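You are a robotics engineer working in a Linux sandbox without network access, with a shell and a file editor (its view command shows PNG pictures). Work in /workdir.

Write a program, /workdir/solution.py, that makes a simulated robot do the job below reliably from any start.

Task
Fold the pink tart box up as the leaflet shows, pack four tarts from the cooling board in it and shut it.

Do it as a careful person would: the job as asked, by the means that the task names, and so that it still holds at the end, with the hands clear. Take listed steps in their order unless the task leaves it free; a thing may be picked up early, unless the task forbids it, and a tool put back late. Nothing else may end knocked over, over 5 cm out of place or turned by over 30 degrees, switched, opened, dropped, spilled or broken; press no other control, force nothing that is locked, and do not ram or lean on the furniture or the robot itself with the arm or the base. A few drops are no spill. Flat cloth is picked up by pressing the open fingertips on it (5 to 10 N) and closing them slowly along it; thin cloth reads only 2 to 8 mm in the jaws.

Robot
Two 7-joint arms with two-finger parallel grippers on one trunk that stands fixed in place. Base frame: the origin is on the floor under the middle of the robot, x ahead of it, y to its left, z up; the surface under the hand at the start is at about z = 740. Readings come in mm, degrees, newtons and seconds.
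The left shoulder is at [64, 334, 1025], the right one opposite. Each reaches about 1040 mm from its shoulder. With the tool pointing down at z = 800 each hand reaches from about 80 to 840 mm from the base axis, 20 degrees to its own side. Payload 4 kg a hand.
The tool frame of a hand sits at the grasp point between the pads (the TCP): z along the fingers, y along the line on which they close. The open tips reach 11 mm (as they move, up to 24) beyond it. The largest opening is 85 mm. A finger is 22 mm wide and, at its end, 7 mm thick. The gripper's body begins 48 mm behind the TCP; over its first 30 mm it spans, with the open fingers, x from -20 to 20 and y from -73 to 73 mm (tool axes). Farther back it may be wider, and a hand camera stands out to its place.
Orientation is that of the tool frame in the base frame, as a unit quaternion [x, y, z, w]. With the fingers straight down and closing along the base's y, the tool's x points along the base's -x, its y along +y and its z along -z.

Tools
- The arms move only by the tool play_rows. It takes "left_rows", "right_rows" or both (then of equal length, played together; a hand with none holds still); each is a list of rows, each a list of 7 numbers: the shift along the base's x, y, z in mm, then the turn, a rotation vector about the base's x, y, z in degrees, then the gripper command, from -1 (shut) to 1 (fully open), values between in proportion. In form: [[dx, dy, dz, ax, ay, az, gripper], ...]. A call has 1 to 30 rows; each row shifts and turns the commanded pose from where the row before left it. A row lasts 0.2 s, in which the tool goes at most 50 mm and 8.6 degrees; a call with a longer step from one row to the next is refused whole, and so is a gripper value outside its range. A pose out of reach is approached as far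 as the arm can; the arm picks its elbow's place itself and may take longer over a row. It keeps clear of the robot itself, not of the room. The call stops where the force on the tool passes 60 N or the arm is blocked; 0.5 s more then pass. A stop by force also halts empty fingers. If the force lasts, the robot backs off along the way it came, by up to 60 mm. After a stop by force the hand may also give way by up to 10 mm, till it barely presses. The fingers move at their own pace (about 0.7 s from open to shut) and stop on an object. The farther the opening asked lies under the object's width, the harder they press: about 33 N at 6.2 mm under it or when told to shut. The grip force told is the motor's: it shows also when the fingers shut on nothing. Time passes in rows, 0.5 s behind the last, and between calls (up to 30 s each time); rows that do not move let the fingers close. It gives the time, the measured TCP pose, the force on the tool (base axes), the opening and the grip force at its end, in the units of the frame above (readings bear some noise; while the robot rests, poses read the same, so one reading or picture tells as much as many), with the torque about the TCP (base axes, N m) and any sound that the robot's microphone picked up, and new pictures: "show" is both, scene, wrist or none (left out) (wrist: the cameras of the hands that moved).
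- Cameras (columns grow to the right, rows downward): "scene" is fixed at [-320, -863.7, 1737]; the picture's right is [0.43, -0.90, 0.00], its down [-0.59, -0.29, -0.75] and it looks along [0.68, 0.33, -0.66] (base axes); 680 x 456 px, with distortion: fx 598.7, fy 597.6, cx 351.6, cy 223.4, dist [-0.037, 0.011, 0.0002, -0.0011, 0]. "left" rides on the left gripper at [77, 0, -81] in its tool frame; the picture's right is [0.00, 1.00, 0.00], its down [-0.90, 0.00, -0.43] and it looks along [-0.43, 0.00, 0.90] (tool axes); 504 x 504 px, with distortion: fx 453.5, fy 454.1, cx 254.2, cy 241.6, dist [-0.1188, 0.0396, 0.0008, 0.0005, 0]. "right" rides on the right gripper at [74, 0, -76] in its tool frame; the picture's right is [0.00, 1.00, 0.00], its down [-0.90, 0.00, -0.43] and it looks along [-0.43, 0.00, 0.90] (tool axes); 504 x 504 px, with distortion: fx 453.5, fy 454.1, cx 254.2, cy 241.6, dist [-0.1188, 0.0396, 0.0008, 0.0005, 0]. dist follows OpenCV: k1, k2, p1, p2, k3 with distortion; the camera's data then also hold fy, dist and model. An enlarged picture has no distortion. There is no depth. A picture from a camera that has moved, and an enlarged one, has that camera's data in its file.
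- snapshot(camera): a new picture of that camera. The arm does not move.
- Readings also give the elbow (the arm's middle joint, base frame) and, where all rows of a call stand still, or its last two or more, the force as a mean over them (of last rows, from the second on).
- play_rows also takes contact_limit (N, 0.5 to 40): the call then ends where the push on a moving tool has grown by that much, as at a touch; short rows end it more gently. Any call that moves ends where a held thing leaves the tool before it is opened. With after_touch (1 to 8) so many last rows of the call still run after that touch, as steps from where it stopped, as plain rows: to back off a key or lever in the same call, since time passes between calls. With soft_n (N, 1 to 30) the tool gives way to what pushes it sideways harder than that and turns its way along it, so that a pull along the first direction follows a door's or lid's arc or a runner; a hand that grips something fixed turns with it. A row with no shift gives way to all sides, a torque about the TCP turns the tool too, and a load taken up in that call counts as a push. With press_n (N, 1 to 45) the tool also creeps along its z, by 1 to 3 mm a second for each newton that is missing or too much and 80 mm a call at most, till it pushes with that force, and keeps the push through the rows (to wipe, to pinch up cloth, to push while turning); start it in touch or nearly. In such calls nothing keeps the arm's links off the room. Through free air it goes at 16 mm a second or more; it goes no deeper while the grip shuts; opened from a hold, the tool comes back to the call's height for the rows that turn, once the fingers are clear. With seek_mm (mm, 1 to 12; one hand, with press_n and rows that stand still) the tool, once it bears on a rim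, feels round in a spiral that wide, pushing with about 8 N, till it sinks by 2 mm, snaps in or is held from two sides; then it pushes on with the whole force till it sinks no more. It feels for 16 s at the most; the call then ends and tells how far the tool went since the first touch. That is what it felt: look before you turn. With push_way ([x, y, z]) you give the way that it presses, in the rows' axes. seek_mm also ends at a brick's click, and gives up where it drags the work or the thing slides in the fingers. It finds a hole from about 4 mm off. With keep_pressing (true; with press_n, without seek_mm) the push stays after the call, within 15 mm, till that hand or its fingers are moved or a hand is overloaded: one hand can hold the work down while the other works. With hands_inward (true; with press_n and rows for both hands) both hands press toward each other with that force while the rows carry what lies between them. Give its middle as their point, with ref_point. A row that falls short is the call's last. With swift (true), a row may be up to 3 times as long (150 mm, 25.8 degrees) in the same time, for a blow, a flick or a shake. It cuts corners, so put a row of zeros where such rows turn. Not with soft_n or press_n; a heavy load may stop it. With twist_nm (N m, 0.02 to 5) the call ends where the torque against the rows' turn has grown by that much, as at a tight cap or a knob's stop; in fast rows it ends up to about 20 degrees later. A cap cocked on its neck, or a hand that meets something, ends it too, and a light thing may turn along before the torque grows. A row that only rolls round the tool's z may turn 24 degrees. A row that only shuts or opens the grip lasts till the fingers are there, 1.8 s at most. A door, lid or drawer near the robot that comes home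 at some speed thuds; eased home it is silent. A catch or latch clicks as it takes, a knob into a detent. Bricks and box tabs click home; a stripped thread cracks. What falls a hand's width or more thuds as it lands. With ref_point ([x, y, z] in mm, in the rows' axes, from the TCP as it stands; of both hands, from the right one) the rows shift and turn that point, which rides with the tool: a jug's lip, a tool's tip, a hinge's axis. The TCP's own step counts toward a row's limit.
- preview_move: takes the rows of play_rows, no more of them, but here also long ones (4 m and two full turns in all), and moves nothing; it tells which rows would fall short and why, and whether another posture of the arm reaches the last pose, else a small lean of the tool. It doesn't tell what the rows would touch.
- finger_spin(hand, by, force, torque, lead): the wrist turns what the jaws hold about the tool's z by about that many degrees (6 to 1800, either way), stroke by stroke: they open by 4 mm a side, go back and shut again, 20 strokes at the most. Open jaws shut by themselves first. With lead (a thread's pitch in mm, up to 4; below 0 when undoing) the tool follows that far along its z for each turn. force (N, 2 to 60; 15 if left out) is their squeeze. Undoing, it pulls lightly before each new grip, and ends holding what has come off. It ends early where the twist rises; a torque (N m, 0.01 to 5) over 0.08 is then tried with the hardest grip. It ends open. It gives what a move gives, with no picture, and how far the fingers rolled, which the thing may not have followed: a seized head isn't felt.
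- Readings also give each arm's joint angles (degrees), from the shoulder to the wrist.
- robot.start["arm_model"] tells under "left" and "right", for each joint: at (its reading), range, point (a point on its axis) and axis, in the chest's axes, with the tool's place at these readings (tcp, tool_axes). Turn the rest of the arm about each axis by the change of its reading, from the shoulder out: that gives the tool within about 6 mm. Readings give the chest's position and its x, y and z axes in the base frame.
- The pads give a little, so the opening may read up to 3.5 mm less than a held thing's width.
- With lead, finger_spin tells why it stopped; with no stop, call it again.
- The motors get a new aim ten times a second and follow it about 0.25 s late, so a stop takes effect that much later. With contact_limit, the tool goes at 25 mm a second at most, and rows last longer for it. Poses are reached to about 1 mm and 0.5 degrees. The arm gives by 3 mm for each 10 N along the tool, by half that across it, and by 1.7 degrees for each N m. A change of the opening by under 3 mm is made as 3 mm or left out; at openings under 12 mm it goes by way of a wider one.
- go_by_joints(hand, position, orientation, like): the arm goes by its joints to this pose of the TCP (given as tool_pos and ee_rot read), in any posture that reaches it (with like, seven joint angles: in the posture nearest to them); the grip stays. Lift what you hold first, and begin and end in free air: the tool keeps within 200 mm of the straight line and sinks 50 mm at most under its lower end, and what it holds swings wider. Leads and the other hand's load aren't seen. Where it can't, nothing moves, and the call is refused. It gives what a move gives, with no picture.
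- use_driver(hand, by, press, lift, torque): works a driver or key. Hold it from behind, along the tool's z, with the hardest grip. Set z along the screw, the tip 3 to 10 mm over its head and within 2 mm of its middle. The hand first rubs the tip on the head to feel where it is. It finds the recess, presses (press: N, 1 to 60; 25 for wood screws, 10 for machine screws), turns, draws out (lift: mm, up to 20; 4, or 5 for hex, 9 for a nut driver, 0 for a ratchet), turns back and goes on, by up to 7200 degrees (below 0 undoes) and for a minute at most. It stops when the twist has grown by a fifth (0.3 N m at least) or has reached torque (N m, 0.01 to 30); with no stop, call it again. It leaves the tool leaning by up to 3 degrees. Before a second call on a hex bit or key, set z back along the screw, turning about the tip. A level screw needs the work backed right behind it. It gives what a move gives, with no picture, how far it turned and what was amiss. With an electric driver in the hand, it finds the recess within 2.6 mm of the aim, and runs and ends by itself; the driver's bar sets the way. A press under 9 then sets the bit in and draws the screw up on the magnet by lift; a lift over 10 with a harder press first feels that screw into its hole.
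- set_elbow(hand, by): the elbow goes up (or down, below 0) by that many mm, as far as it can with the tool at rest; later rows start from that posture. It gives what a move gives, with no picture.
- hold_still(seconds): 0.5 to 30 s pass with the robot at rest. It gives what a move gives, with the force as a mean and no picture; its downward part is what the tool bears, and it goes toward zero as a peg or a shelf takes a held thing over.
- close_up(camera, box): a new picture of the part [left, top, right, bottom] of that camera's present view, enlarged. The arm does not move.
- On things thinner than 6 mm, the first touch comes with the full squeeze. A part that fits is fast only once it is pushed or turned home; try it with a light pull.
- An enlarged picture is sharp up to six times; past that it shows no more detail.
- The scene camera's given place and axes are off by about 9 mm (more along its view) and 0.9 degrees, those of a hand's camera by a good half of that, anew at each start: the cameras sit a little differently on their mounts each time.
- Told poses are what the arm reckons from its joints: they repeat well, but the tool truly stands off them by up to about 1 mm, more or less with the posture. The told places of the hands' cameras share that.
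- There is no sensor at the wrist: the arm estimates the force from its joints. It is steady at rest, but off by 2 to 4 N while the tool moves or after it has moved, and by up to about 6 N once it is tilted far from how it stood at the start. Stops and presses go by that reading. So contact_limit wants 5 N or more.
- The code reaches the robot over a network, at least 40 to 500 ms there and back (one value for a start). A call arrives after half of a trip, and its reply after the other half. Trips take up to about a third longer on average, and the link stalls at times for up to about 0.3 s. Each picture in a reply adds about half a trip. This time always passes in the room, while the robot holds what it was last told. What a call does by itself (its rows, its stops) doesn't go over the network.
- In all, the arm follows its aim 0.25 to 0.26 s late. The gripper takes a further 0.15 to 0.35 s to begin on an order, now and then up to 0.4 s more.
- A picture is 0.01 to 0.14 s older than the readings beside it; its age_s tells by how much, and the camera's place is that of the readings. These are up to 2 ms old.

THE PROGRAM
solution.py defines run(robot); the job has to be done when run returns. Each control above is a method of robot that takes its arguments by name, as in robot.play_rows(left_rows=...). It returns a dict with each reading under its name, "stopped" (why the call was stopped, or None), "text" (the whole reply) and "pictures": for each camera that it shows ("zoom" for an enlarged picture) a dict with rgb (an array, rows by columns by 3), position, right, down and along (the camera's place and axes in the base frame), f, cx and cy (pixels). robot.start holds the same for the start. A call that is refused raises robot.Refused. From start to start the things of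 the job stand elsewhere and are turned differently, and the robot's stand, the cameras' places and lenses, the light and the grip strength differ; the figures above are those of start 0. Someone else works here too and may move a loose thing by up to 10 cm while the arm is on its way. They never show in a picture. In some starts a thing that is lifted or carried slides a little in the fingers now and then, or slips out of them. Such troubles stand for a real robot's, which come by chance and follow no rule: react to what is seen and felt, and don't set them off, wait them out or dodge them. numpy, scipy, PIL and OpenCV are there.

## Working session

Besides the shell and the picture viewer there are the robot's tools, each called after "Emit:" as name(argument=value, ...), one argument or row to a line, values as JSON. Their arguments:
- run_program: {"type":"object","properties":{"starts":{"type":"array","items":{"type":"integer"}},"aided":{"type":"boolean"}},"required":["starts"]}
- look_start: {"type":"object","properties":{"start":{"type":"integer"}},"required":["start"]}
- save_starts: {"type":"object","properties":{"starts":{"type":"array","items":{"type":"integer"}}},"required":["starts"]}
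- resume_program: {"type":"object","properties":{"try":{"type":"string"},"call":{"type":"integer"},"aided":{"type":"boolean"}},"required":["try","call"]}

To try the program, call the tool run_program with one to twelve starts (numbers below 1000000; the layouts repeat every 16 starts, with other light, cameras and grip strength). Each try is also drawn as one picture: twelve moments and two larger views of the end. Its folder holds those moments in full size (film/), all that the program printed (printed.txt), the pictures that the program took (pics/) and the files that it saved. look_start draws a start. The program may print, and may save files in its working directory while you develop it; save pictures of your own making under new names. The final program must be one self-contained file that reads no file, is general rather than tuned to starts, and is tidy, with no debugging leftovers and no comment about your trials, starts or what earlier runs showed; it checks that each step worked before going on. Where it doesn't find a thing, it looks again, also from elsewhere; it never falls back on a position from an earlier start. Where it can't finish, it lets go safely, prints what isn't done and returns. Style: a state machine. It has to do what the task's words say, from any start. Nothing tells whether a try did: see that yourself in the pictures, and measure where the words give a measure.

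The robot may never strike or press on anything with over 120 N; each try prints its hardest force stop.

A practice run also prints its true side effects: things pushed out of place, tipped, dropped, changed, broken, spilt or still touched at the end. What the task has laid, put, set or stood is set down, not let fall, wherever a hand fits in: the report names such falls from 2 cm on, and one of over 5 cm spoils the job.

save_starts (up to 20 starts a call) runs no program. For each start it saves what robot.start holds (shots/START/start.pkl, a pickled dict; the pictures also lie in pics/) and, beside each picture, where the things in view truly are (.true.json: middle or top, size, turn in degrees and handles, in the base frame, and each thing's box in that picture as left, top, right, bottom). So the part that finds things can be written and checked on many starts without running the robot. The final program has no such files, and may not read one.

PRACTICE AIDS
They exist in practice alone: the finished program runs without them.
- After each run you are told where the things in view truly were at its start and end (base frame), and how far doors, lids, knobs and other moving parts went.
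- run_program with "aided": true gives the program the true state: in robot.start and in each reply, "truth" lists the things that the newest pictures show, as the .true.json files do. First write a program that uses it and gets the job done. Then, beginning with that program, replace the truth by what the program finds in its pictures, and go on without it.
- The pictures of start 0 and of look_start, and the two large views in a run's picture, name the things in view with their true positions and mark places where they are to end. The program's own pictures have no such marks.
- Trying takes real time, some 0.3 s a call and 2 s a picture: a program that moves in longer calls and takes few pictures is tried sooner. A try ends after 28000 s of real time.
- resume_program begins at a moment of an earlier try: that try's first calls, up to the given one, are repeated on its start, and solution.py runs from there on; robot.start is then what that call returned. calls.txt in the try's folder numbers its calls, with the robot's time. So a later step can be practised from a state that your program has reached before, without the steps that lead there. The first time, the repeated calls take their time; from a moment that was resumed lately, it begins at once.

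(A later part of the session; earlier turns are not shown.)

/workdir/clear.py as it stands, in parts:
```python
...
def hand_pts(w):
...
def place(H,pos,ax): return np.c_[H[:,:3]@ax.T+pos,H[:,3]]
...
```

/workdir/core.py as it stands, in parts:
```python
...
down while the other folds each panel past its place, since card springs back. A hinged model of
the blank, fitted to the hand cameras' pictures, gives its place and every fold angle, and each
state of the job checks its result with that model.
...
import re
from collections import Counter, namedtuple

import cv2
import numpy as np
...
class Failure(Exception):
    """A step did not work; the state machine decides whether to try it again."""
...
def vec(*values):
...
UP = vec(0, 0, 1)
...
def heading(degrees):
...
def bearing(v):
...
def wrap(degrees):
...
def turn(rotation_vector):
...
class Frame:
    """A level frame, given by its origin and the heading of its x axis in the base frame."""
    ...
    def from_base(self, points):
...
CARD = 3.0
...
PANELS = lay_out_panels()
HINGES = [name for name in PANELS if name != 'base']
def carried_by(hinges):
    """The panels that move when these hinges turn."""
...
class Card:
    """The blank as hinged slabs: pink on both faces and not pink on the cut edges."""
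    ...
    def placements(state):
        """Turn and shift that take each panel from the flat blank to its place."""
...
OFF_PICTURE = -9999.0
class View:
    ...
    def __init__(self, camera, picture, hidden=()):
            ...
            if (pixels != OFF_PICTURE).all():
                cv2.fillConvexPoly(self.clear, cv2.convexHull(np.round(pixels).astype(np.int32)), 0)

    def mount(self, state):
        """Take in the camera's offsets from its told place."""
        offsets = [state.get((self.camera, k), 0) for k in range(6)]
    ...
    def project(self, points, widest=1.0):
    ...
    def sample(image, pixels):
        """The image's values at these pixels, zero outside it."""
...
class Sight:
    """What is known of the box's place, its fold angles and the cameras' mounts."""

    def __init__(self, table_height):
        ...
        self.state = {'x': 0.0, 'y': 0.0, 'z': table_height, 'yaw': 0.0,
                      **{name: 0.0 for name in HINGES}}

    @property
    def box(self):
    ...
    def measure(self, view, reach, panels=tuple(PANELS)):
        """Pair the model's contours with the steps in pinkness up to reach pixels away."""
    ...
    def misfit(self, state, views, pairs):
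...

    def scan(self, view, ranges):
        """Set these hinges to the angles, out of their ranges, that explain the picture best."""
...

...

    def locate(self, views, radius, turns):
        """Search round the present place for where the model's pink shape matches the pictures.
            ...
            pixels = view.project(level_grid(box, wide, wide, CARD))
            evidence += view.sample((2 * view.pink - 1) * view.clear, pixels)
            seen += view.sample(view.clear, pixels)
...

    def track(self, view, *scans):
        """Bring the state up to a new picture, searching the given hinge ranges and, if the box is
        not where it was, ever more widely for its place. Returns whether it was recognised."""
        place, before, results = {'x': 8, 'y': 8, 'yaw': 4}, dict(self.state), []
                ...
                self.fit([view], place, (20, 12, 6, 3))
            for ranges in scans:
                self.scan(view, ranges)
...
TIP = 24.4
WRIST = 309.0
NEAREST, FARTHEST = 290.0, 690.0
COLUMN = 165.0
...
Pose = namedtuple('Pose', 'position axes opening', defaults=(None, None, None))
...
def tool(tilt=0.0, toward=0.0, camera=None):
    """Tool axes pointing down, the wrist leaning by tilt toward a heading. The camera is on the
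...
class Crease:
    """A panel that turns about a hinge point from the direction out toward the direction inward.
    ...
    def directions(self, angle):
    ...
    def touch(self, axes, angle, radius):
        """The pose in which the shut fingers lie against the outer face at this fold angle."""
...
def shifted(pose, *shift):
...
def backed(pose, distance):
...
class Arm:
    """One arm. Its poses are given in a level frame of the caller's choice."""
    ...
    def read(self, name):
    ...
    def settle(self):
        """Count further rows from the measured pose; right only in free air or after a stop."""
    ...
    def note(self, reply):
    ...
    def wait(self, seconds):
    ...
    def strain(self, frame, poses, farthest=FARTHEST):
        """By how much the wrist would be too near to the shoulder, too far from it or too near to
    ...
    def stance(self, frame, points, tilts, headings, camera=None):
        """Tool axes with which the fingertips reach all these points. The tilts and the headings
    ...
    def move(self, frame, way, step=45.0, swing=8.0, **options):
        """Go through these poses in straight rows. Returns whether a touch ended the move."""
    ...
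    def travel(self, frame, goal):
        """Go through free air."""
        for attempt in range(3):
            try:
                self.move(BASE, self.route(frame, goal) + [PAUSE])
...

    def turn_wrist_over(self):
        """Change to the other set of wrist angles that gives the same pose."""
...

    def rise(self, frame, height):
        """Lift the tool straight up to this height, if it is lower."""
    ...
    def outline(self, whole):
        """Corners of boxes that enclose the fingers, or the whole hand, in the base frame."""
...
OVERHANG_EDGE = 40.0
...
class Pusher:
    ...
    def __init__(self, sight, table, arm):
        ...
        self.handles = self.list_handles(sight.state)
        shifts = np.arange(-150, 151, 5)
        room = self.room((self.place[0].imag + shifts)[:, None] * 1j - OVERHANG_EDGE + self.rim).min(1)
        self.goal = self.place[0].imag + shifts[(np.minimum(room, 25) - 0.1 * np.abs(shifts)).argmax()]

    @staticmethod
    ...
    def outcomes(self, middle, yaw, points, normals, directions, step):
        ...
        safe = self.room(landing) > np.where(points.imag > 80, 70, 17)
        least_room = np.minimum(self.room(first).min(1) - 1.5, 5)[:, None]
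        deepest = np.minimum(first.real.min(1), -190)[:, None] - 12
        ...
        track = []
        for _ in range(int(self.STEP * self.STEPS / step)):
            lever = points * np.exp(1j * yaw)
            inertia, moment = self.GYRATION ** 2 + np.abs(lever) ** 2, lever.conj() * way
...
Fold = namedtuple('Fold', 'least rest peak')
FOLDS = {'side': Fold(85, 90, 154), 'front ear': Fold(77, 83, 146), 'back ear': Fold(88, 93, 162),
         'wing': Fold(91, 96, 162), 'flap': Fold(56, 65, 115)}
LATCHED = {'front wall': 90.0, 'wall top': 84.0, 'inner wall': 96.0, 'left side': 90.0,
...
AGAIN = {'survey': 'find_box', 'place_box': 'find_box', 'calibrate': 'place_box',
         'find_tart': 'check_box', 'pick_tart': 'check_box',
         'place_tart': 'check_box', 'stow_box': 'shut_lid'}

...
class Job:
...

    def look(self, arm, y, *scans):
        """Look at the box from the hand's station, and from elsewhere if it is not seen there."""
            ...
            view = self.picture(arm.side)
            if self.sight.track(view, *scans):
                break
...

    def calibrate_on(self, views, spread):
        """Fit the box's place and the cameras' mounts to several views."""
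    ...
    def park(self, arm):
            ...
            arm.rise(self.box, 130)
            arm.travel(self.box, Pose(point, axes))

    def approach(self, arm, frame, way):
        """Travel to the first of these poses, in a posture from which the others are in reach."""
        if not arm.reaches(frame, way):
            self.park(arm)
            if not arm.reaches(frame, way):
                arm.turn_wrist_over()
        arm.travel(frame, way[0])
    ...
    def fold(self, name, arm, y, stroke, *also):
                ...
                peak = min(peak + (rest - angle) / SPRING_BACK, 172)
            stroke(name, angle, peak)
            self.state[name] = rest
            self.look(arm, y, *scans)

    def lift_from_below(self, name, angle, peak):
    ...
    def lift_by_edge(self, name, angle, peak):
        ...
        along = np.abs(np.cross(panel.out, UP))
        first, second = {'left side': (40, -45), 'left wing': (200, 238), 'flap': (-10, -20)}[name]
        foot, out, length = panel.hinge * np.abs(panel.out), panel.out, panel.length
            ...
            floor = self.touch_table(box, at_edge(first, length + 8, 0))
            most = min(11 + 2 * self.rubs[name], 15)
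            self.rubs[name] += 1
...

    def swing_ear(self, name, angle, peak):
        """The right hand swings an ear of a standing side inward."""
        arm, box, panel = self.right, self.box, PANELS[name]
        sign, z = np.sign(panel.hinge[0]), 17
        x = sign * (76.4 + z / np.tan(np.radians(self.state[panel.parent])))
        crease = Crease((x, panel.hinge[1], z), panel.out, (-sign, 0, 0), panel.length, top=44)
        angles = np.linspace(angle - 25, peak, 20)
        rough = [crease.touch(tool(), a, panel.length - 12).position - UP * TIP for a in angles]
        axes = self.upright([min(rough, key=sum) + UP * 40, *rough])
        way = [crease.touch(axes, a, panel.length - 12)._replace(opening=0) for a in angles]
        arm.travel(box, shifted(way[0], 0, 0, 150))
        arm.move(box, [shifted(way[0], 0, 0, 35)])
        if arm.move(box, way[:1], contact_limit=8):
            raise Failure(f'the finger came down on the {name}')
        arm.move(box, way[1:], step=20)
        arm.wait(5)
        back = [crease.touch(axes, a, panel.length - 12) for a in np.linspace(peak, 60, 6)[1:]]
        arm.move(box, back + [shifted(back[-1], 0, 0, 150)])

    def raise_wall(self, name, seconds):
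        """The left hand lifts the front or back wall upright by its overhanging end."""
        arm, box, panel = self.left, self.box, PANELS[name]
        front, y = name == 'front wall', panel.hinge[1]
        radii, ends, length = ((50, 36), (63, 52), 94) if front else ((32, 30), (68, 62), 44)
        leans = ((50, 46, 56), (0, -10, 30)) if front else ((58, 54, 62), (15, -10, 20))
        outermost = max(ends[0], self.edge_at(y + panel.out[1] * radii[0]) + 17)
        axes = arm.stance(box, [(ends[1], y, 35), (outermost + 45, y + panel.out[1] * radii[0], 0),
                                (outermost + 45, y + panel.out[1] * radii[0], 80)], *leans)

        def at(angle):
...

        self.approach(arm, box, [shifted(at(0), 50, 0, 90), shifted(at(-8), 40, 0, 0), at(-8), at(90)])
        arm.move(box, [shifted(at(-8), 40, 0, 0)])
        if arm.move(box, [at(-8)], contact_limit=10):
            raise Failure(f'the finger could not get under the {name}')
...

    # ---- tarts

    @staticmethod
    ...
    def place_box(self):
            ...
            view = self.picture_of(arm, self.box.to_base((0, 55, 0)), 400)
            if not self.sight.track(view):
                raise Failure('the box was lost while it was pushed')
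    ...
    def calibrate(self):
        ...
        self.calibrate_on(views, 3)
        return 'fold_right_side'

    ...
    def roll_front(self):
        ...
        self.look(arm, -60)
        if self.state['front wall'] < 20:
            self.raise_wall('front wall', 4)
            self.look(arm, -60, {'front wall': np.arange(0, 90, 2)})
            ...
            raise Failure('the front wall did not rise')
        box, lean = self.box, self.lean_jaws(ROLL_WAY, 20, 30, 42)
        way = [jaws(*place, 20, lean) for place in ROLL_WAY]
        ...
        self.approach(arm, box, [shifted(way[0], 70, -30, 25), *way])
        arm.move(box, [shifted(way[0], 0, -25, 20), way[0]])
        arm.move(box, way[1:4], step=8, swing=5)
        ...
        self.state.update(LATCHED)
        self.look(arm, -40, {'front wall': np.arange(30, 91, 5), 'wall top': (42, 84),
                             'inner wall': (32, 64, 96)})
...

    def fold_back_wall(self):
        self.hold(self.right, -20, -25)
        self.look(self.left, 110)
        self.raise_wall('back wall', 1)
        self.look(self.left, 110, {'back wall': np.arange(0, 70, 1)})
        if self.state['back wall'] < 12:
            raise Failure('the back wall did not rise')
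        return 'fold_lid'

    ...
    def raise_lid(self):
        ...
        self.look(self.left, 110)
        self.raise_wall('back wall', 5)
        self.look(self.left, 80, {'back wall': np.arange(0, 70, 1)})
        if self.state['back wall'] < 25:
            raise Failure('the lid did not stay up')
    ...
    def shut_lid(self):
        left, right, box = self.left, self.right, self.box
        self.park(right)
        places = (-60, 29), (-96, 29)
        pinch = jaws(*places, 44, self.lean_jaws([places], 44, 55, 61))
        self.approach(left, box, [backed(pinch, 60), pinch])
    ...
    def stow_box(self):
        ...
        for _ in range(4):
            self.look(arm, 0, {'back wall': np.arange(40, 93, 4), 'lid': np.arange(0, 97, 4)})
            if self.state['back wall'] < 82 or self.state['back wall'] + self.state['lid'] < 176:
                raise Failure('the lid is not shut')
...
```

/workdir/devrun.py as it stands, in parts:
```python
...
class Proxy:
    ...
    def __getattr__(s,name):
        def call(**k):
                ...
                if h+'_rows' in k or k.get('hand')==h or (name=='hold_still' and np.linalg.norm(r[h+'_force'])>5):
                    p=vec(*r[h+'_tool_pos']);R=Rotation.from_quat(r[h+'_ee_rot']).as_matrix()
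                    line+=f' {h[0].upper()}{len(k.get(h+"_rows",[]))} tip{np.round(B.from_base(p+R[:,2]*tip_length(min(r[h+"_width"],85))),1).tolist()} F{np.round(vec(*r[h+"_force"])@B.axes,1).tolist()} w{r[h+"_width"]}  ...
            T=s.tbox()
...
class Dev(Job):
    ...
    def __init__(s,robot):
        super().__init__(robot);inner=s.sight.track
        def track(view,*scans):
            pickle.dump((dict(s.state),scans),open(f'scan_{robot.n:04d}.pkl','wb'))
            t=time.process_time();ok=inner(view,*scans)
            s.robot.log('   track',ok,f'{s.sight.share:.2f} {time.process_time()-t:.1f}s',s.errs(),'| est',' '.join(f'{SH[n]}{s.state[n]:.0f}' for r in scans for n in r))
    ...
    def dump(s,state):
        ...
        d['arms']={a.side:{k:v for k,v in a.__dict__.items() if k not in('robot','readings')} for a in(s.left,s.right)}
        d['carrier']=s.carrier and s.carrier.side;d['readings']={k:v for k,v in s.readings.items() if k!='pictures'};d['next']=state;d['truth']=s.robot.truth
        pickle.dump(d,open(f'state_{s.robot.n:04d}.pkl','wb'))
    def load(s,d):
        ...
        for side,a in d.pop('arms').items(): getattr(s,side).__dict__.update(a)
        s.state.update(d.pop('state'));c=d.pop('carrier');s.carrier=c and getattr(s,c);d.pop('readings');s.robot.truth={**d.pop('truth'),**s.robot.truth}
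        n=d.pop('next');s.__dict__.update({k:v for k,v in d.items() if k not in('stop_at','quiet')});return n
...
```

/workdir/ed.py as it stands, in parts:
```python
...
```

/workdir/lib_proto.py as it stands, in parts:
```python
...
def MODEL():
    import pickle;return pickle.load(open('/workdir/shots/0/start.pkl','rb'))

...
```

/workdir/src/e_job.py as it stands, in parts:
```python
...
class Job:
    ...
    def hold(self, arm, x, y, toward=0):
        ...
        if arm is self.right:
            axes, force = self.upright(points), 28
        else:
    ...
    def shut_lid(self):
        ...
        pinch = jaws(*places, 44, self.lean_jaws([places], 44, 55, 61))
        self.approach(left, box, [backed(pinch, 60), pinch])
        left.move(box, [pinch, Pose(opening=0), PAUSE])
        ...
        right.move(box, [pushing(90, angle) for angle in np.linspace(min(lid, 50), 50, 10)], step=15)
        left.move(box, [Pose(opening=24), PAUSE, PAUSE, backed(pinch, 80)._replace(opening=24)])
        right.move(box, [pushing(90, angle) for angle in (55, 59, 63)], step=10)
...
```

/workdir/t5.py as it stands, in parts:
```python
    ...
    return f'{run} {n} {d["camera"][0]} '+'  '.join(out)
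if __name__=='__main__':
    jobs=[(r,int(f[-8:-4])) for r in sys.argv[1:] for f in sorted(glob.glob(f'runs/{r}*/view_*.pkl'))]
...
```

View /workdir/v/s.png

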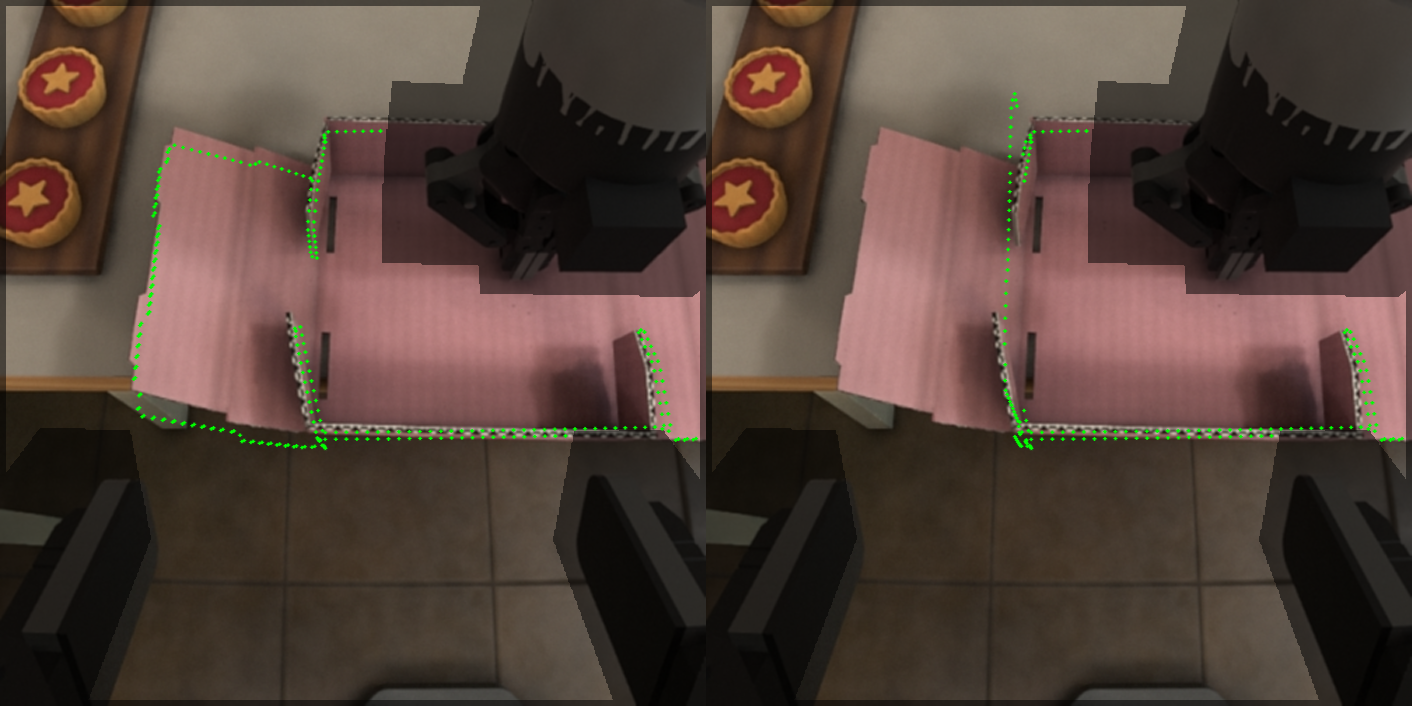

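```bash
cd /workdir && for r in 047_start4 048_start1 049_start9 053_start0 053_start2; do echo $r; grep -h "swing_ear\|== " runs/$r/log.txt | grep -v "travel\|snap" | grep -B0 "wait\|R9\|R8\|fold_left\|back_ears\|roll_front" | sed -E 's/^([0-9]+) t[0-9]+ ([a-z_]+)[^|]*\| box[^]]*\] [-0-9.]+/\1 \2/; s/^== (c[0-9]+) t[0-9]+ ([a-z_]+) [^|]*\|/\2/' | head -11 | tr '\n' ';'; echo; done
```

```text
047_start4
roll_front LS87 LBE92 LFE81 RS85 RBE93 RFE82;
048_start1
fold_left_side RS90 RBE-28 RFE-28;fold_left_side RS90 RBE-28 RFE-28;111 swing_ear LS91 LBE-32 LFE-32 RS90 RBE-28 RFE-28;112 swing_ear LS91 LBE-32 LFE-32 RS90 RBE-28 RFE-28;113 swing_ear LS90 LBE-32 LFE142 RS90 RBE-28 RFE-28;114 wait LS89 LBE-32 LFE141 RS90 RBE-28 RFE-28;115 swing_ear LS88 LBE-32 LFE82 RS90 RBE-28 RFE-28;119 swing_ear LS88 LBE-32 LFE82 RS90 RBE-28 RFE-28;120 swing_ear LS88 LBE-32 LFE82 RS90 RBE-28 RFE-28;121 swing_ear LS88 LBE-32 LFE82 RS88 RBE-28 RFE142;122 wait LS88 LBE-32 LFE82 RS87 RBE-28 RFE142;
049_start9
fold_left_side RS90 RBE-26 RFE-26;106 swing_ear LS93 LBE-36 LFE-36 RS89 RBE-26 RFE-26;107 swing_ear LS93 LBE-36 LFE-36 RS89 RBE-26 RFE-26;108 swing_ear LS89 LBE-36 LFE140 RS89 RBE-26 RFE-26;109 wait LS89 LBE-36 LFE140 RS89 RBE-26 RFE-26;110 swing_ear LS89 LBE-36 LFE82 RS89 RBE-26 RFE-26;114 swing_ear LS89 LBE-36 LFE82 RS89 RBE-26 RFE-26;115 swing_ear LS89 LBE-36 LFE82 RS89 RBE-26 RFE-26;116 swing_ear LS89 LBE-36 LFE82 RS88 RBE-26 RFE142;117 wait LS89 LBE-36 LFE82 RS87 RBE-26 RFE142;118 swing_ear LS89 LBE-36 LFE82 RS86 RBE-26 RFE83;
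053_start0
fold_left_side RS90 RBE-25 RFE-25;99 swing_ear LS92 LBE-35 LFE-35 RS89 RBE-25 RFE-25;100 swing_ear LS92 LBE-35 LFE-35 RS89 RBE-25 RFE-25;101 swing_ear LS89 LBE-35 LFE141 RS89 RBE-25 RFE-25;102 wait LS89 LBE-35 LFE141 RS89 RBE-25 RFE-25;103 swing_ear LS88 LBE-35 LFE82 RS89 RBE-25 RFE-25;107 swing_ear LS88 LBE-35 LFE82 RS89 RBE-25 RFE-25;108 swing_ear LS88 LBE-35 LFE82 RS89 RBE-25 RFE-25;109 swing_ear LS88 LBE-35 LFE82 RS88 RBE-25 RFE143;110 wait LS88 LBE-35 LFE82 RS88 RBE-25 RFE142;111 swing_ear LS88 LBE-35 LFE82 RS86 RBE-25 RFE82;
053_start2
fold_left_side RS90 RBE-28 RFE-28;113 swing_ear LS86 LBE-12 LFE-12 RS90 RBE-28 RFE-28;114 swing_ear LS86 LBE-12 LFE-12 RS90 RBE-28 RFE-28;115 swing_ear LS136 LBE-13 LFE-5 RS90 RBE-28 RFE-28;116 wait LS136 LBE-13 LFE-4 RS90 RBE-28 RFE-28;117 swing_ear LS86 LBE-13 LFE2 RS90 RBE-27 RFE-27;121 swing_ear LS86 LBE-13 LFE2 RS90 RBE-27 RFE-27;122 swing_ear LS86 LBE-13 LFE2 RS90 RBE-27 RFE-27;123 swing_ear LS84 LBE-13 LFE143 RS90 RBE-27 RFE-27;124 wait LS84 LBE-13 LFE143 RS90 RBE-27 RFE-27;125 swing_ear LS84 LBE-13 LFE84 RS90 RBE-27 RFE-27;
```

```bash
cd /workdir
python - <<'E'
from ed import Ed
with Ed('b_sight.py') as e:
    e.rep('''                      **{name: 0.0 for name in HINGES}}
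''','''                      **{name: 0.0 for name in HINGES}}
        self.unsure = ()
''')
    e.rep('''    """What is known of the box's place, its fold angles and the cameras' mounts."""
''','''    """What is known of the box's place, its fold angles and the cameras' mounts. Each entry of
    unsure gives ranges of angles for hinges that have to be searched for together."""
''')
    e.between('    def scan(self','    def locate(','''    def cover(self, view):
        """By how many pixels the pink outweighs the rest within the model's outline."""
        inside = np.zeros(view.clear.shape, np.uint8)
        for panel, axes, shift in zip(PANELS.values(), *Card.placements(self.state)):
            pixels = view.project(panel.outline @ axes.T[:2] + axes[:, 2] * CARD / 2 + shift, 25)
            if (pixels != OFF_PICTURE).all():
                cv2.fillPoly(inside, [np.round(pixels).astype(np.int32)], 1)
        return float(view.evidence[inside > 0].sum())

    def scan(self, view, ranges):
        """Set these hinges to the angles, out of their ranges, that explain the picture best."""
        panels, expected = carried_by(ranges), tuple(self.state[name] for name in ranges)

        def merit(angles):
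            self.state.update(zip(ranges, angles))
            pair = self.measure(view, 3, panels)
            close = np.exp(-0.5 * (self.misfit(self.state, [view], [pair]) / 2.5) ** 2).sum()
            return close - 0.4 * pair[3] + self.cover(view) / 150

        choices = [expected, *itertools.product(*ranges.values())]
        self.state.update(zip(ranges, max(choices, key=merit)))

''')
    e.rep('''            evidence += view.sample((2 * view.pink - 1) * view.clear, pixels)''','''            evidence += view.sample(view.evidence, pixels)''')
    e.rep('''.astype(np.int32)), 0)

    def mount''','''.astype(np.int32)), 0)
        self.evidence = (2 * self.pink - 1) * self.clear

    def mount''')
    e.rep('''    def track(self, view, *scans):
        """Bring the state up to a new picture, searching the given hinge ranges and, if the box is
        not where it was, ever more widely for its place. Returns whether it was recognised."""''','''    def track(self, view):
        """Bring the state up to a new picture, searching for the unsure hinges and, if the box is
        not where it was, ever more widely for its place. Returns whether it was recognised."""''')
    e.rep('for ranges in scans:','for ranges in self.unsure:')
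with Ed('d_push.py') as e:
    e.rep("least_room = np.minimum(self.room(first).min(1) - 1.5, 5)[:, None]","first_room = self.room(first).min(1)[:, None] - 1.5")
    e.rep("        for _ in range(int(self.STEP * self.STEPS / step)):\n","        for pushed in np.arange(step, self.STEP * self.STEPS + 1, step):\n            least_room = np.minimum(first_room, 5 + 0.2 * pushed)\n")
    e.rep('''        shifts = np.arange(-150, 151, 5)
        room = self.room((self.place[0].imag + shifts)[:, None] * 1j - OVERHANG_EDGE + self.rim).min(1)
        self.goal = self.place[0].imag + shifts[(np.minimum(room, 25) - 0.1 * np.abs(shifts)).argmax()]
''','''        self.goal = self.choose_goal(complex(*table.frame.from_base(arm.other_shoulder)[:2]))

    def choose_goal(self, shoulder):
        """A place along the edge with room round the box, not too near the other arm's shoulder."""
        shifts = np.arange(-150, 151, 5)
        middles = (self.place[0].imag + shifts) * 1j - OVERHANG_EDGE
        room = np.minimum(self.room(middles[:, None] + self.rim).min(1), 25)
        distance = np.minimum(np.abs(middles - self.CENTRE - shoulder), 570)
        return middles[(room + 0.5 * distance - 0.1 * np.abs(shifts)).argmax()].imag
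''')
with Ed('c_arm.py') as e:
    e.rep("WRIST = 309.0\n","UPPER_ARM, FOREARM, WRIST = 421.0, 314.0, 309.0\n")
    e.between('    def turn_wrist_over(self):','    def rise(','''    def postures(self):
        """The two sets of joint angles that give the present pose with the elbow up."""
        pose = self.pose()
        out = backed(pose, WRIST).position - self.shoulder
        cosine = (out @ out - UPPER_ARM ** 2 - FOREARM ** 2) / (2 * UPPER_ARM * FOREARM)
        elbow = np.degrees(np.arccos(np.clip(cosine, -1, 1)))
        pitch = (bearing((out[2], np.hypot(*out[:2])))
                 - bearing(vec(UPPER_ARM, 0, 0) + FOREARM * heading(elbow)))
        forearm = turn(UP * bearing(out)) @ turn((0, pitch + elbow, 0))
        swivel, bend, roll = Rotation.from_matrix(forearm.T @ pose.axes).as_euler('ZYZ', degrees=True)
        upper = -bearing(out), pitch, 0, elbow
        return (vec(*upper, swivel, bend, wrap(roll + 180)), vec(*upper, wrap(swivel + 180), -bend, roll))

    def straighten(self, turn_over=False):
        """Change to the elbow-up posture with the wrist far from its limits, or turned over."""
        now = vec(*self.read('joint angles'))[[4, 6]] * turn_over
        like = (max if turn_over else min)(self.postures(), key=lambda angles: np.abs(angles[[4, 6]] - now).max())
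        self.note(self.robot.go_by_joints(hand=self.side, position=self.read('tool_pos'),
                                          orientation=self.read('ee_rot'), like=like.tolist()))
        self.settle()

    def lift_elbow(self):
        if 30 < abs(self.read('joint angles')[2]) < 120:
            self.note(self.robot.set_elbow(hand=self.side, by=400))
            self.settle()

''')
    e.rep('''        """Go through free air."""
''','''        """Go through free air."""
        self.lift_elbow()
''')
with Ed('a_base.py') as e:
    e.rep("from collections import Counter, namedtuple\n","from collections import Counter, namedtuple\nfrom contextlib import contextmanager\n")
with Ed('e_job.py') as e:
    e.rep("Fold(85, 90, 154)","Fold(86, 91, 155)")
    e.rep("def look(self, arm, y, *scans):","def look(self, arm, y):")
    e.rep("self.sight.track(view, *scans)","self.sight.track(view)")
    e.rep('''    def calibrate_on(''','''    @contextmanager
    def working_on(self, arm, y, *ranges):
        """Measure the hinges after the work. If it fails, later pictures search for them."""
        self.sight.unsure = ranges
        yield
        self.look(arm, y)
        self.sight.unsure = ()

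    def calibrate_on(''')
    e.rep('''            arm.travel(self.box, Pose(point, axes))

''','''            arm.travel(self.box, Pose(point, axes))
        if abs(arm.read('joint angles')[2]) > 100:
            arm.straighten()

''')
    e.rep("arm.turn_wrist_over()","arm.straighten(turn_over=True)")
    e.rep('''            stroke(name, angle, peak)
            self.state[name] = rest
            self.look(arm, y, *scans)
''','''            with self.working_on(arm, y, *scans):
                stroke(name, angle, peak)
                self.state[name] = rest
''')
    e.rep("most = min(11 + 2 * self.rubs[name], 15)","most = min(14 + self.rubs[name], 16)")
    e.rep("'left wing': (200, 238)","'left wing': (195, 232)")
    e.between('    def swing_ear(','    def raise_wall(','''    def swing_ear(self, name, angle, peak):
        """The right hand swings an ear of a standing side inward. Past the right angle it leans
        away from the ear, since a push high up would unfold the side."""
        arm, box, panel = self.right, self.box, PANELS[name]
        sign, z = np.sign(panel.hinge[0]), 13
        x = sign * (76.4 + z / np.tan(np.radians(self.state[panel.parent])))
        crease = Crease((x, panel.hinge[1], z), panel.out, (-sign, 0, 0), panel.length, top=44)

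        def at(angle):
            away = -crease.directions(angle)[1] * np.interp(angle, (70, 120), (0, 10))

            def pose(along):
                lean = away + (0, along, 0)
                axes = tool(np.linalg.norm(lean), bearing(lean), 180 - 45 * panel.out[1])
                return crease.touch(axes, angle, panel.length - 12)._replace(opening=0)

            return pose(min(range(-16, 33, 2), key=lambda along: abs(along) + arm.strain(box, [pose(along)])))

        way = [at(a) for a in np.linspace(angle - 25, peak, 20)]
        self.approach(arm, box, [backed(way[0], 150), *way[::6]])
        arm.move(box, [backed(way[0], 40)])
        if arm.move(box, way[:1], contact_limit=8):
            raise Failure(f'the finger came down on the {name}')
        arm.move(box, way[1:], step=20)
        arm.wait(5)
        back = [at(a) for a in np.linspace(peak, 60, 6)[1:]]
        arm.move(box, back + [shifted(back[-1], 0, 0, 150)])

''')
    e.rep("((50, 36), (63, 52), 94)","((70, 36), (63, 52), 94)")
    e.rep("((50, 46, 56), (0, -10, 30))","((50, 46, 56), (0, -75, 5))")
    e.rep('''        self.approach(arm, box, [shifted(at(0), 50, 0, 90), shifted(at(-8), 40, 0, 0), at(-8), at(90)])
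        arm.move(box, [shifted(at(-8), 40, 0, 0)])
''','''        self.approach(arm, box, [shifted(at(0), 50, 0, 90), shifted(at(-8), 40, 0, 0), at(-8), at(90)])
        arm.move(box, [shifted(at(-8), 40, 0, 0)])
''')
    e.between("        if self.state['front wall'] < 20:\n            self.raise_wall","        box, lean = self.box, self.lean_jaws(ROLL_WAY","""        if self.state['front wall'] < 44:
            with self.working_on(arm, -60, {'front wall': range(0, 90, 2)}):
                self.raise_wall('front wall', 4)
        if self.state['front wall'] < 44:
            raise Failure('the front wall did not rise')
        with self.working_on(arm, -40, {'front wall': range(18, 91, 6), 'wall top': (0, 30, 60, 84),
                                        'inner wall': (0, 32, 64, 96)}):
            self.tuck_inner_wall()
        if self.state['front wall'] < 83 or self.state['wall top'] + self.state['inner wall'] < 160:
            raise Failure('the tabs did not catch in their slots')
        self.state.update(LATCHED)
        return 'fold_back_wall'

    def tuck_inner_wall(self):
        \"\"\"The open left jaws roll the inner wall over the ears, pinch it down and seat its tabs.\"\"\"
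        arm = self.left
""")
    e.rep("[shifted(way[0], 0, -25, 20), way[0]]","[shifted(way[0], 0, -25, 10), way[0]]")
    e.between("""        self.look(arm, -40, {'front wall': np.arange(30, 91, 5)""","    def fold_back_wall(","\n")
    e.rep("""        self.raise_wall('back wall', 1)
        self.look(self.left, 110, {'back wall': np.arange(0, 70, 1)})
""","""        with self.working_on(self.left, 110, {'back wall': range(70)}):
            self.raise_wall('back wall', 1)
""")
    e.rep("""        self.raise_wall('back wall', 5)
        self.look(self.left, 80, {'back wall': np.arange(0, 70, 1)})
""","""        with self.working_on(self.left, 80, {'back wall': range(70)}):
            self.raise_wall('back wall', 5)
""")
    e.rep("""        left, right, box = self.left, self.right, self.box
        self.park(right)
""","""        left, right, box = self.left, self.right, self.box
        self.park(right)
        self.sight.unsure = [{'back wall': range(32, 93, 4), 'lid': range(-12, 97, 4)}]
""")
    e.rep("""            self.look(arm, 0, {'back wall': np.arange(40, 93, 4), 'lid': np.arange(0, 97, 4)})
""","""            self.look(arm, 0)
""")
    # move the helper out of the states section
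    i=e.s.index('    def tuck_inner_wall(');j=e.s.index('    def fold_back_wall(')
    blk=e.s[i:j];e.s=e.s[:i]+e.s[j:];e.rep('    # ---- tarts\n',blk+'    # ---- tarts\n')
s=open('devrun.py').read()
s=s.replace("def track(view,*scans):","def track(view):\n            scans=s.sight.unsure").replace("ok=inner(view,*scans)","ok=inner(view)")
s=s.replace("d['carrier']=s.carrier and","d['unsure']=s.sight.unsure;d['carrier']=s.carrier and").replace("s.state.update(d.pop('state'));","s.state.update(d.pop('state'));s.sight.unsure=d.pop('unsure',());")
open('devrun.py','w').write(s)
E
cat > dry.py <<'E'
# offline dry run: strain and hand clearance for a range of shoulder places
from dv import *
import core,clear,collections
D=pickle.load(open('shots/0/start.pkl','rb'))
class Fake:
    class Refused(Exception): pass
    def __init__(s): s.start={k:v for k,v in D.items() if k!='pictures'};s.r={k:v for k,v in s.start.items()};s.rep=collections.defaultdict(lambda:[999,0,999,999,0]);s.job=None
    def out(s): return {**s.r,'text':'heard: click, click','stopped':None}
    def play_rows(s,**k):
        fr=sys._getframe(1);names=[]
        while fr:
            if fr.f_code.co_filename.endswith('core.py') and fr.f_code.co_name not in('move','step','run','fold','approach'):
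                names.append(fr.f_code.co_name+(':'+fr.f_locals['name'] if isinstance(fr.f_locals.get('name'),str) else ''))
            fr=fr.f_back
        key='/'.join(names[::-1][:2])
        for h,o in(('left','right'),('right','left')):
            if h+'_rows' not in k: continue
            arm=getattr(s.job,h)
            Q=lambda h:(vec(*s.r[h+'_tool_pos']),Rotation.from_quat(s.r[h+'_ee_rot']).as_matrix())
            other=clear.place(clear.hand_pts(s.r[o+'_width']),*Q(o));pos,ax=Q(h);R=s.rep[key+' '+h[0]]
            for row in k[h+'_rows']:
                pos=pos+row[:3];ax=turn(row[3:6])@ax;w=(row[6]+1)*42.6
                wr=pos-ax[:,2]*WRIST;d=np.linalg.norm(wr-arm.shoulder)
                R[0]=min(R[0],d);R[1]=max(R[1],d);R[2]=min(R[2],clear.gap(clear.place(clear.hand_pts(w),pos,ax),other)[0]);R[3]=min(R[3],np.linalg.norm((wr-arm.other_shoulder)[:2]))
            if w<3 and names[0]=='shut_lid' and h=='left': w=9
            s.r[h+'_tool_pos']=pos.tolist();s.r[h+'_ee_rot']=Rotation.from_matrix(ax).as_quat().tolist();s.r[h+'_width']=w
            s.job.readings.update(s.r);q=min(arm.postures(),key=lambda a:np.abs(a[[4,6]]).max());s.r[h+'_joint angles']=q.tolist();R[4]=max(R[4],abs(q[5]))
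        return s.out()
    def hold_still(s,**k): return s.out()
    set_elbow=go_by_joints=hold_still
    def preview_move(s,**k): return {'text':''}
class Dry(Job):
    def picture(s,c): return None
    def touch_table(s,f,pose): s.right.move(f,[pose]);return 0
    def edge_at(s,y): return 40
def one(yaw,d,sft):
    f=Fake();j=Dry(f);f.job=j;B=Frame((0,0,740),yaw);o=j.left.shoulder-B.axes@vec(d,sft,0)
    j.state.update(x=o[0],y=o[1],yaw=yaw);j.sight.track=lambda v:True;j.table=1
    j.stand_aside();j.park(j.right);j.park(j.left);f.rep.clear()
    inner=Arm.move
    st='fold_right_side'
    while st!='check_box':
        if st=='fold_left_side': j.state.update({n:-30 for n in HINGES if 'ear' in n})
        if st in('fold_left_side','fold_lid'):
            lb=j.lift_by_edge
            j.lift_by_edge=lambda n,a,p:(Job.lift_by_edge(j,n,a,p),Job.lift_by_edge(j,n,20,p))
        st=j.step(st)
    j.park(j.left);j.shut_lid();j.park(j.right);j.look(j.left,0)
    return f.rep
if __name__=='__main__':
    np.set_printoptions(precision=0)
    for name,cases in(('diag',[(135,727,-120),(135,727,-200),(135,844,-120),(135,844,-200)]),('square',[(180,481,-300)])):
        reps=[one(*c) for c in cases];print(name)
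        for k in reps[0]:
            A=np.array([r[k] for r in reps if k in r]);v=[A[:,0].min(),A[:,1].max(),A[:,2].min(),A[:,3].min(),A[:,4].max()]
            if v[0]<262 or v[1]>712 or v[2]<22 or v[3]<140 or v[4]>108: print('  ',k,'span %.0f..%.0f hands %.0f column %.0f j6 %.0f'%tuple(v))
E
python - <<'E'
from dv import *
D=pickle.load(open('shots/0/start.pkl','rb'))
a=Arm(None,dict(D),'left');print(a.postures(),a.read('joint angles'))
s,v,t,d=load('053_start2',213);st,scans=pickle.load(open('runs/053_start2/scan_0213.pkl','rb'));s.state.update(st);s.unsure=scans;s.track(v);print(s.share,s.state['front wall'])
s,v,t,d=load('053_start2',274);st,scans=pickle.load(open('runs/053_start2/scan_0274.pkl','rb'));s.state.update(st);s.unsure=[{'front wall': range(18, 91, 6), 'wall top': (0, 30, 60, 84),'inner wall': (0, 32, 64, 96)}];s.track(v);print(s.share,[(round(s.state[k]),t[k]) for k in s.unsure[0]])
E
python dry.py
```

```text
(array([ 46.53,  21.24,   0.  ,  84.35,  -0.09,  74.49, 133.49]), array([ 46.53,  21.24,   0.  ,  84.35, 179.91, -74.49, -46.51])) [44.8, 21.2, -1.3, 84.3, 0.5, 74.6, 133.8]
0.9847908745247148 32.414459012231525
0.7711267605633803 [(20, 17.7), (0, 31.8), (64, 32.8)]
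diag
   fold_right_side/lift_from_below:right side l span 334..586 hands 17 column 282 j6 53
   fold_left_side/swing_ear:right front ear r span 393..614 hands 19 column 610 j6 71
   fold_back_ears/swing_ear:left back ear r span 313..601 hands 21 column 744 j6 68
   roll_front/working_on l span 361..697 hands 18 column 313 j6 48
   roll_front/tuck_inner_wall l span 403..699 hands 13 column 348 j6 62
   fold_back_wall/raise_wall:back wall l span 448..605 hands 88 column 136 j6 51
   fold_right_wing/lift_from_below:right wing l span 440..645 hands 11 column 164 j6 38
   raise_lid/raise_wall:back wall l span 448..605 hands 88 column 136 j6 51
square
   fold_right_side/lift_from_below:right side l span 298..349 hands 17 column 384 j6 54
   fold_left_side/lift_by_edge:left side r span 622..722 hands 29 column 566 j6 89
   fold_left_side/swing_ear:left front ear r span 650..718 hands 29 column 522 j6 87
   fold_back_ears/swing_ear:left back ear r span 556..691 hands 21 column 596 j6 85
   roll_front/raise_wall:front wall l span 261..362 hands 87 column 485 j6 52
   roll_front/working_on l span 261..408 hands 18 column 428 j6 50
   roll_front/tuck_inner_wall l span 259..403 hands 13 column 499 j6 59
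   fold_right_wing/lift_from_below:right wing l span 502..532 hands 10 column 191 j6 53
   shut_lid/travel l span 254..373 hands 55 column 442 j6 60
   shut_lid l span 246..399 hands 33 column 458 j6 62
```

```bash
cd /workdir && python - <<'E'
from ed import Ed
with Ed('e_job.py') as e:
    e.rep("axes, force = self.upright(points), 28","axes, force = arm.stance(self.box, points, (8, 0, 8), (180, 180, 180), 180), 29")
    e.rep("self.approach(left, box, [backed(pinch, 60), pinch])","self.approach(left, box, [shifted(pinch, 0, 0, 50), pinch])")
    e.rep("backed(pinch, 80)._replace(opening=24)","backed(pinch, 50)._replace(opening=24)")
E
python dry.py | grep -v "^ .*hands [3-9][0-9] column [2-9]"; cat solution.py
```

```text
diag
   fold_left_side/swing_ear:right front ear r span 393..614 hands 19 column 610 j6 71
   fold_back_ears/swing_ear:left back ear r span 313..601 hands 21 column 744 j6 68
   roll_front/tuck_inner_wall l span 403..699 hands 18 column 348 j6 62
   fold_back_wall/raise_wall:back wall l span 448..605 hands 93 column 136 j6 51
   fold_right_wing/lift_from_below:right wing l span 440..645 hands 20 column 164 j6 38
   raise_lid/raise_wall:back wall l span 448..605 hands 93 column 136 j6 51
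square
   fold_left_side/lift_by_edge:left side r span 622..722 hands 29 column 566 j6 89
   fold_left_side/swing_ear:left front ear r span 650..718 hands 29 column 522 j6 87
   fold_back_ears/swing_ear:left back ear r span 556..691 hands 21 column 596 j6 85
   roll_front/working_on l span 261..408 hands 25 column 428 j6 50
   roll_front/tuck_inner_wall l span 259..403 hands 18 column 499 j6 59
   fold_right_wing/lift_from_below:right wing l span 502..532 hands 19 column 191 j6 53
import sys;sys.path.insert(0,'/workdir')
from devrun import go
def run(robot): go(robot,quiet=True)
```

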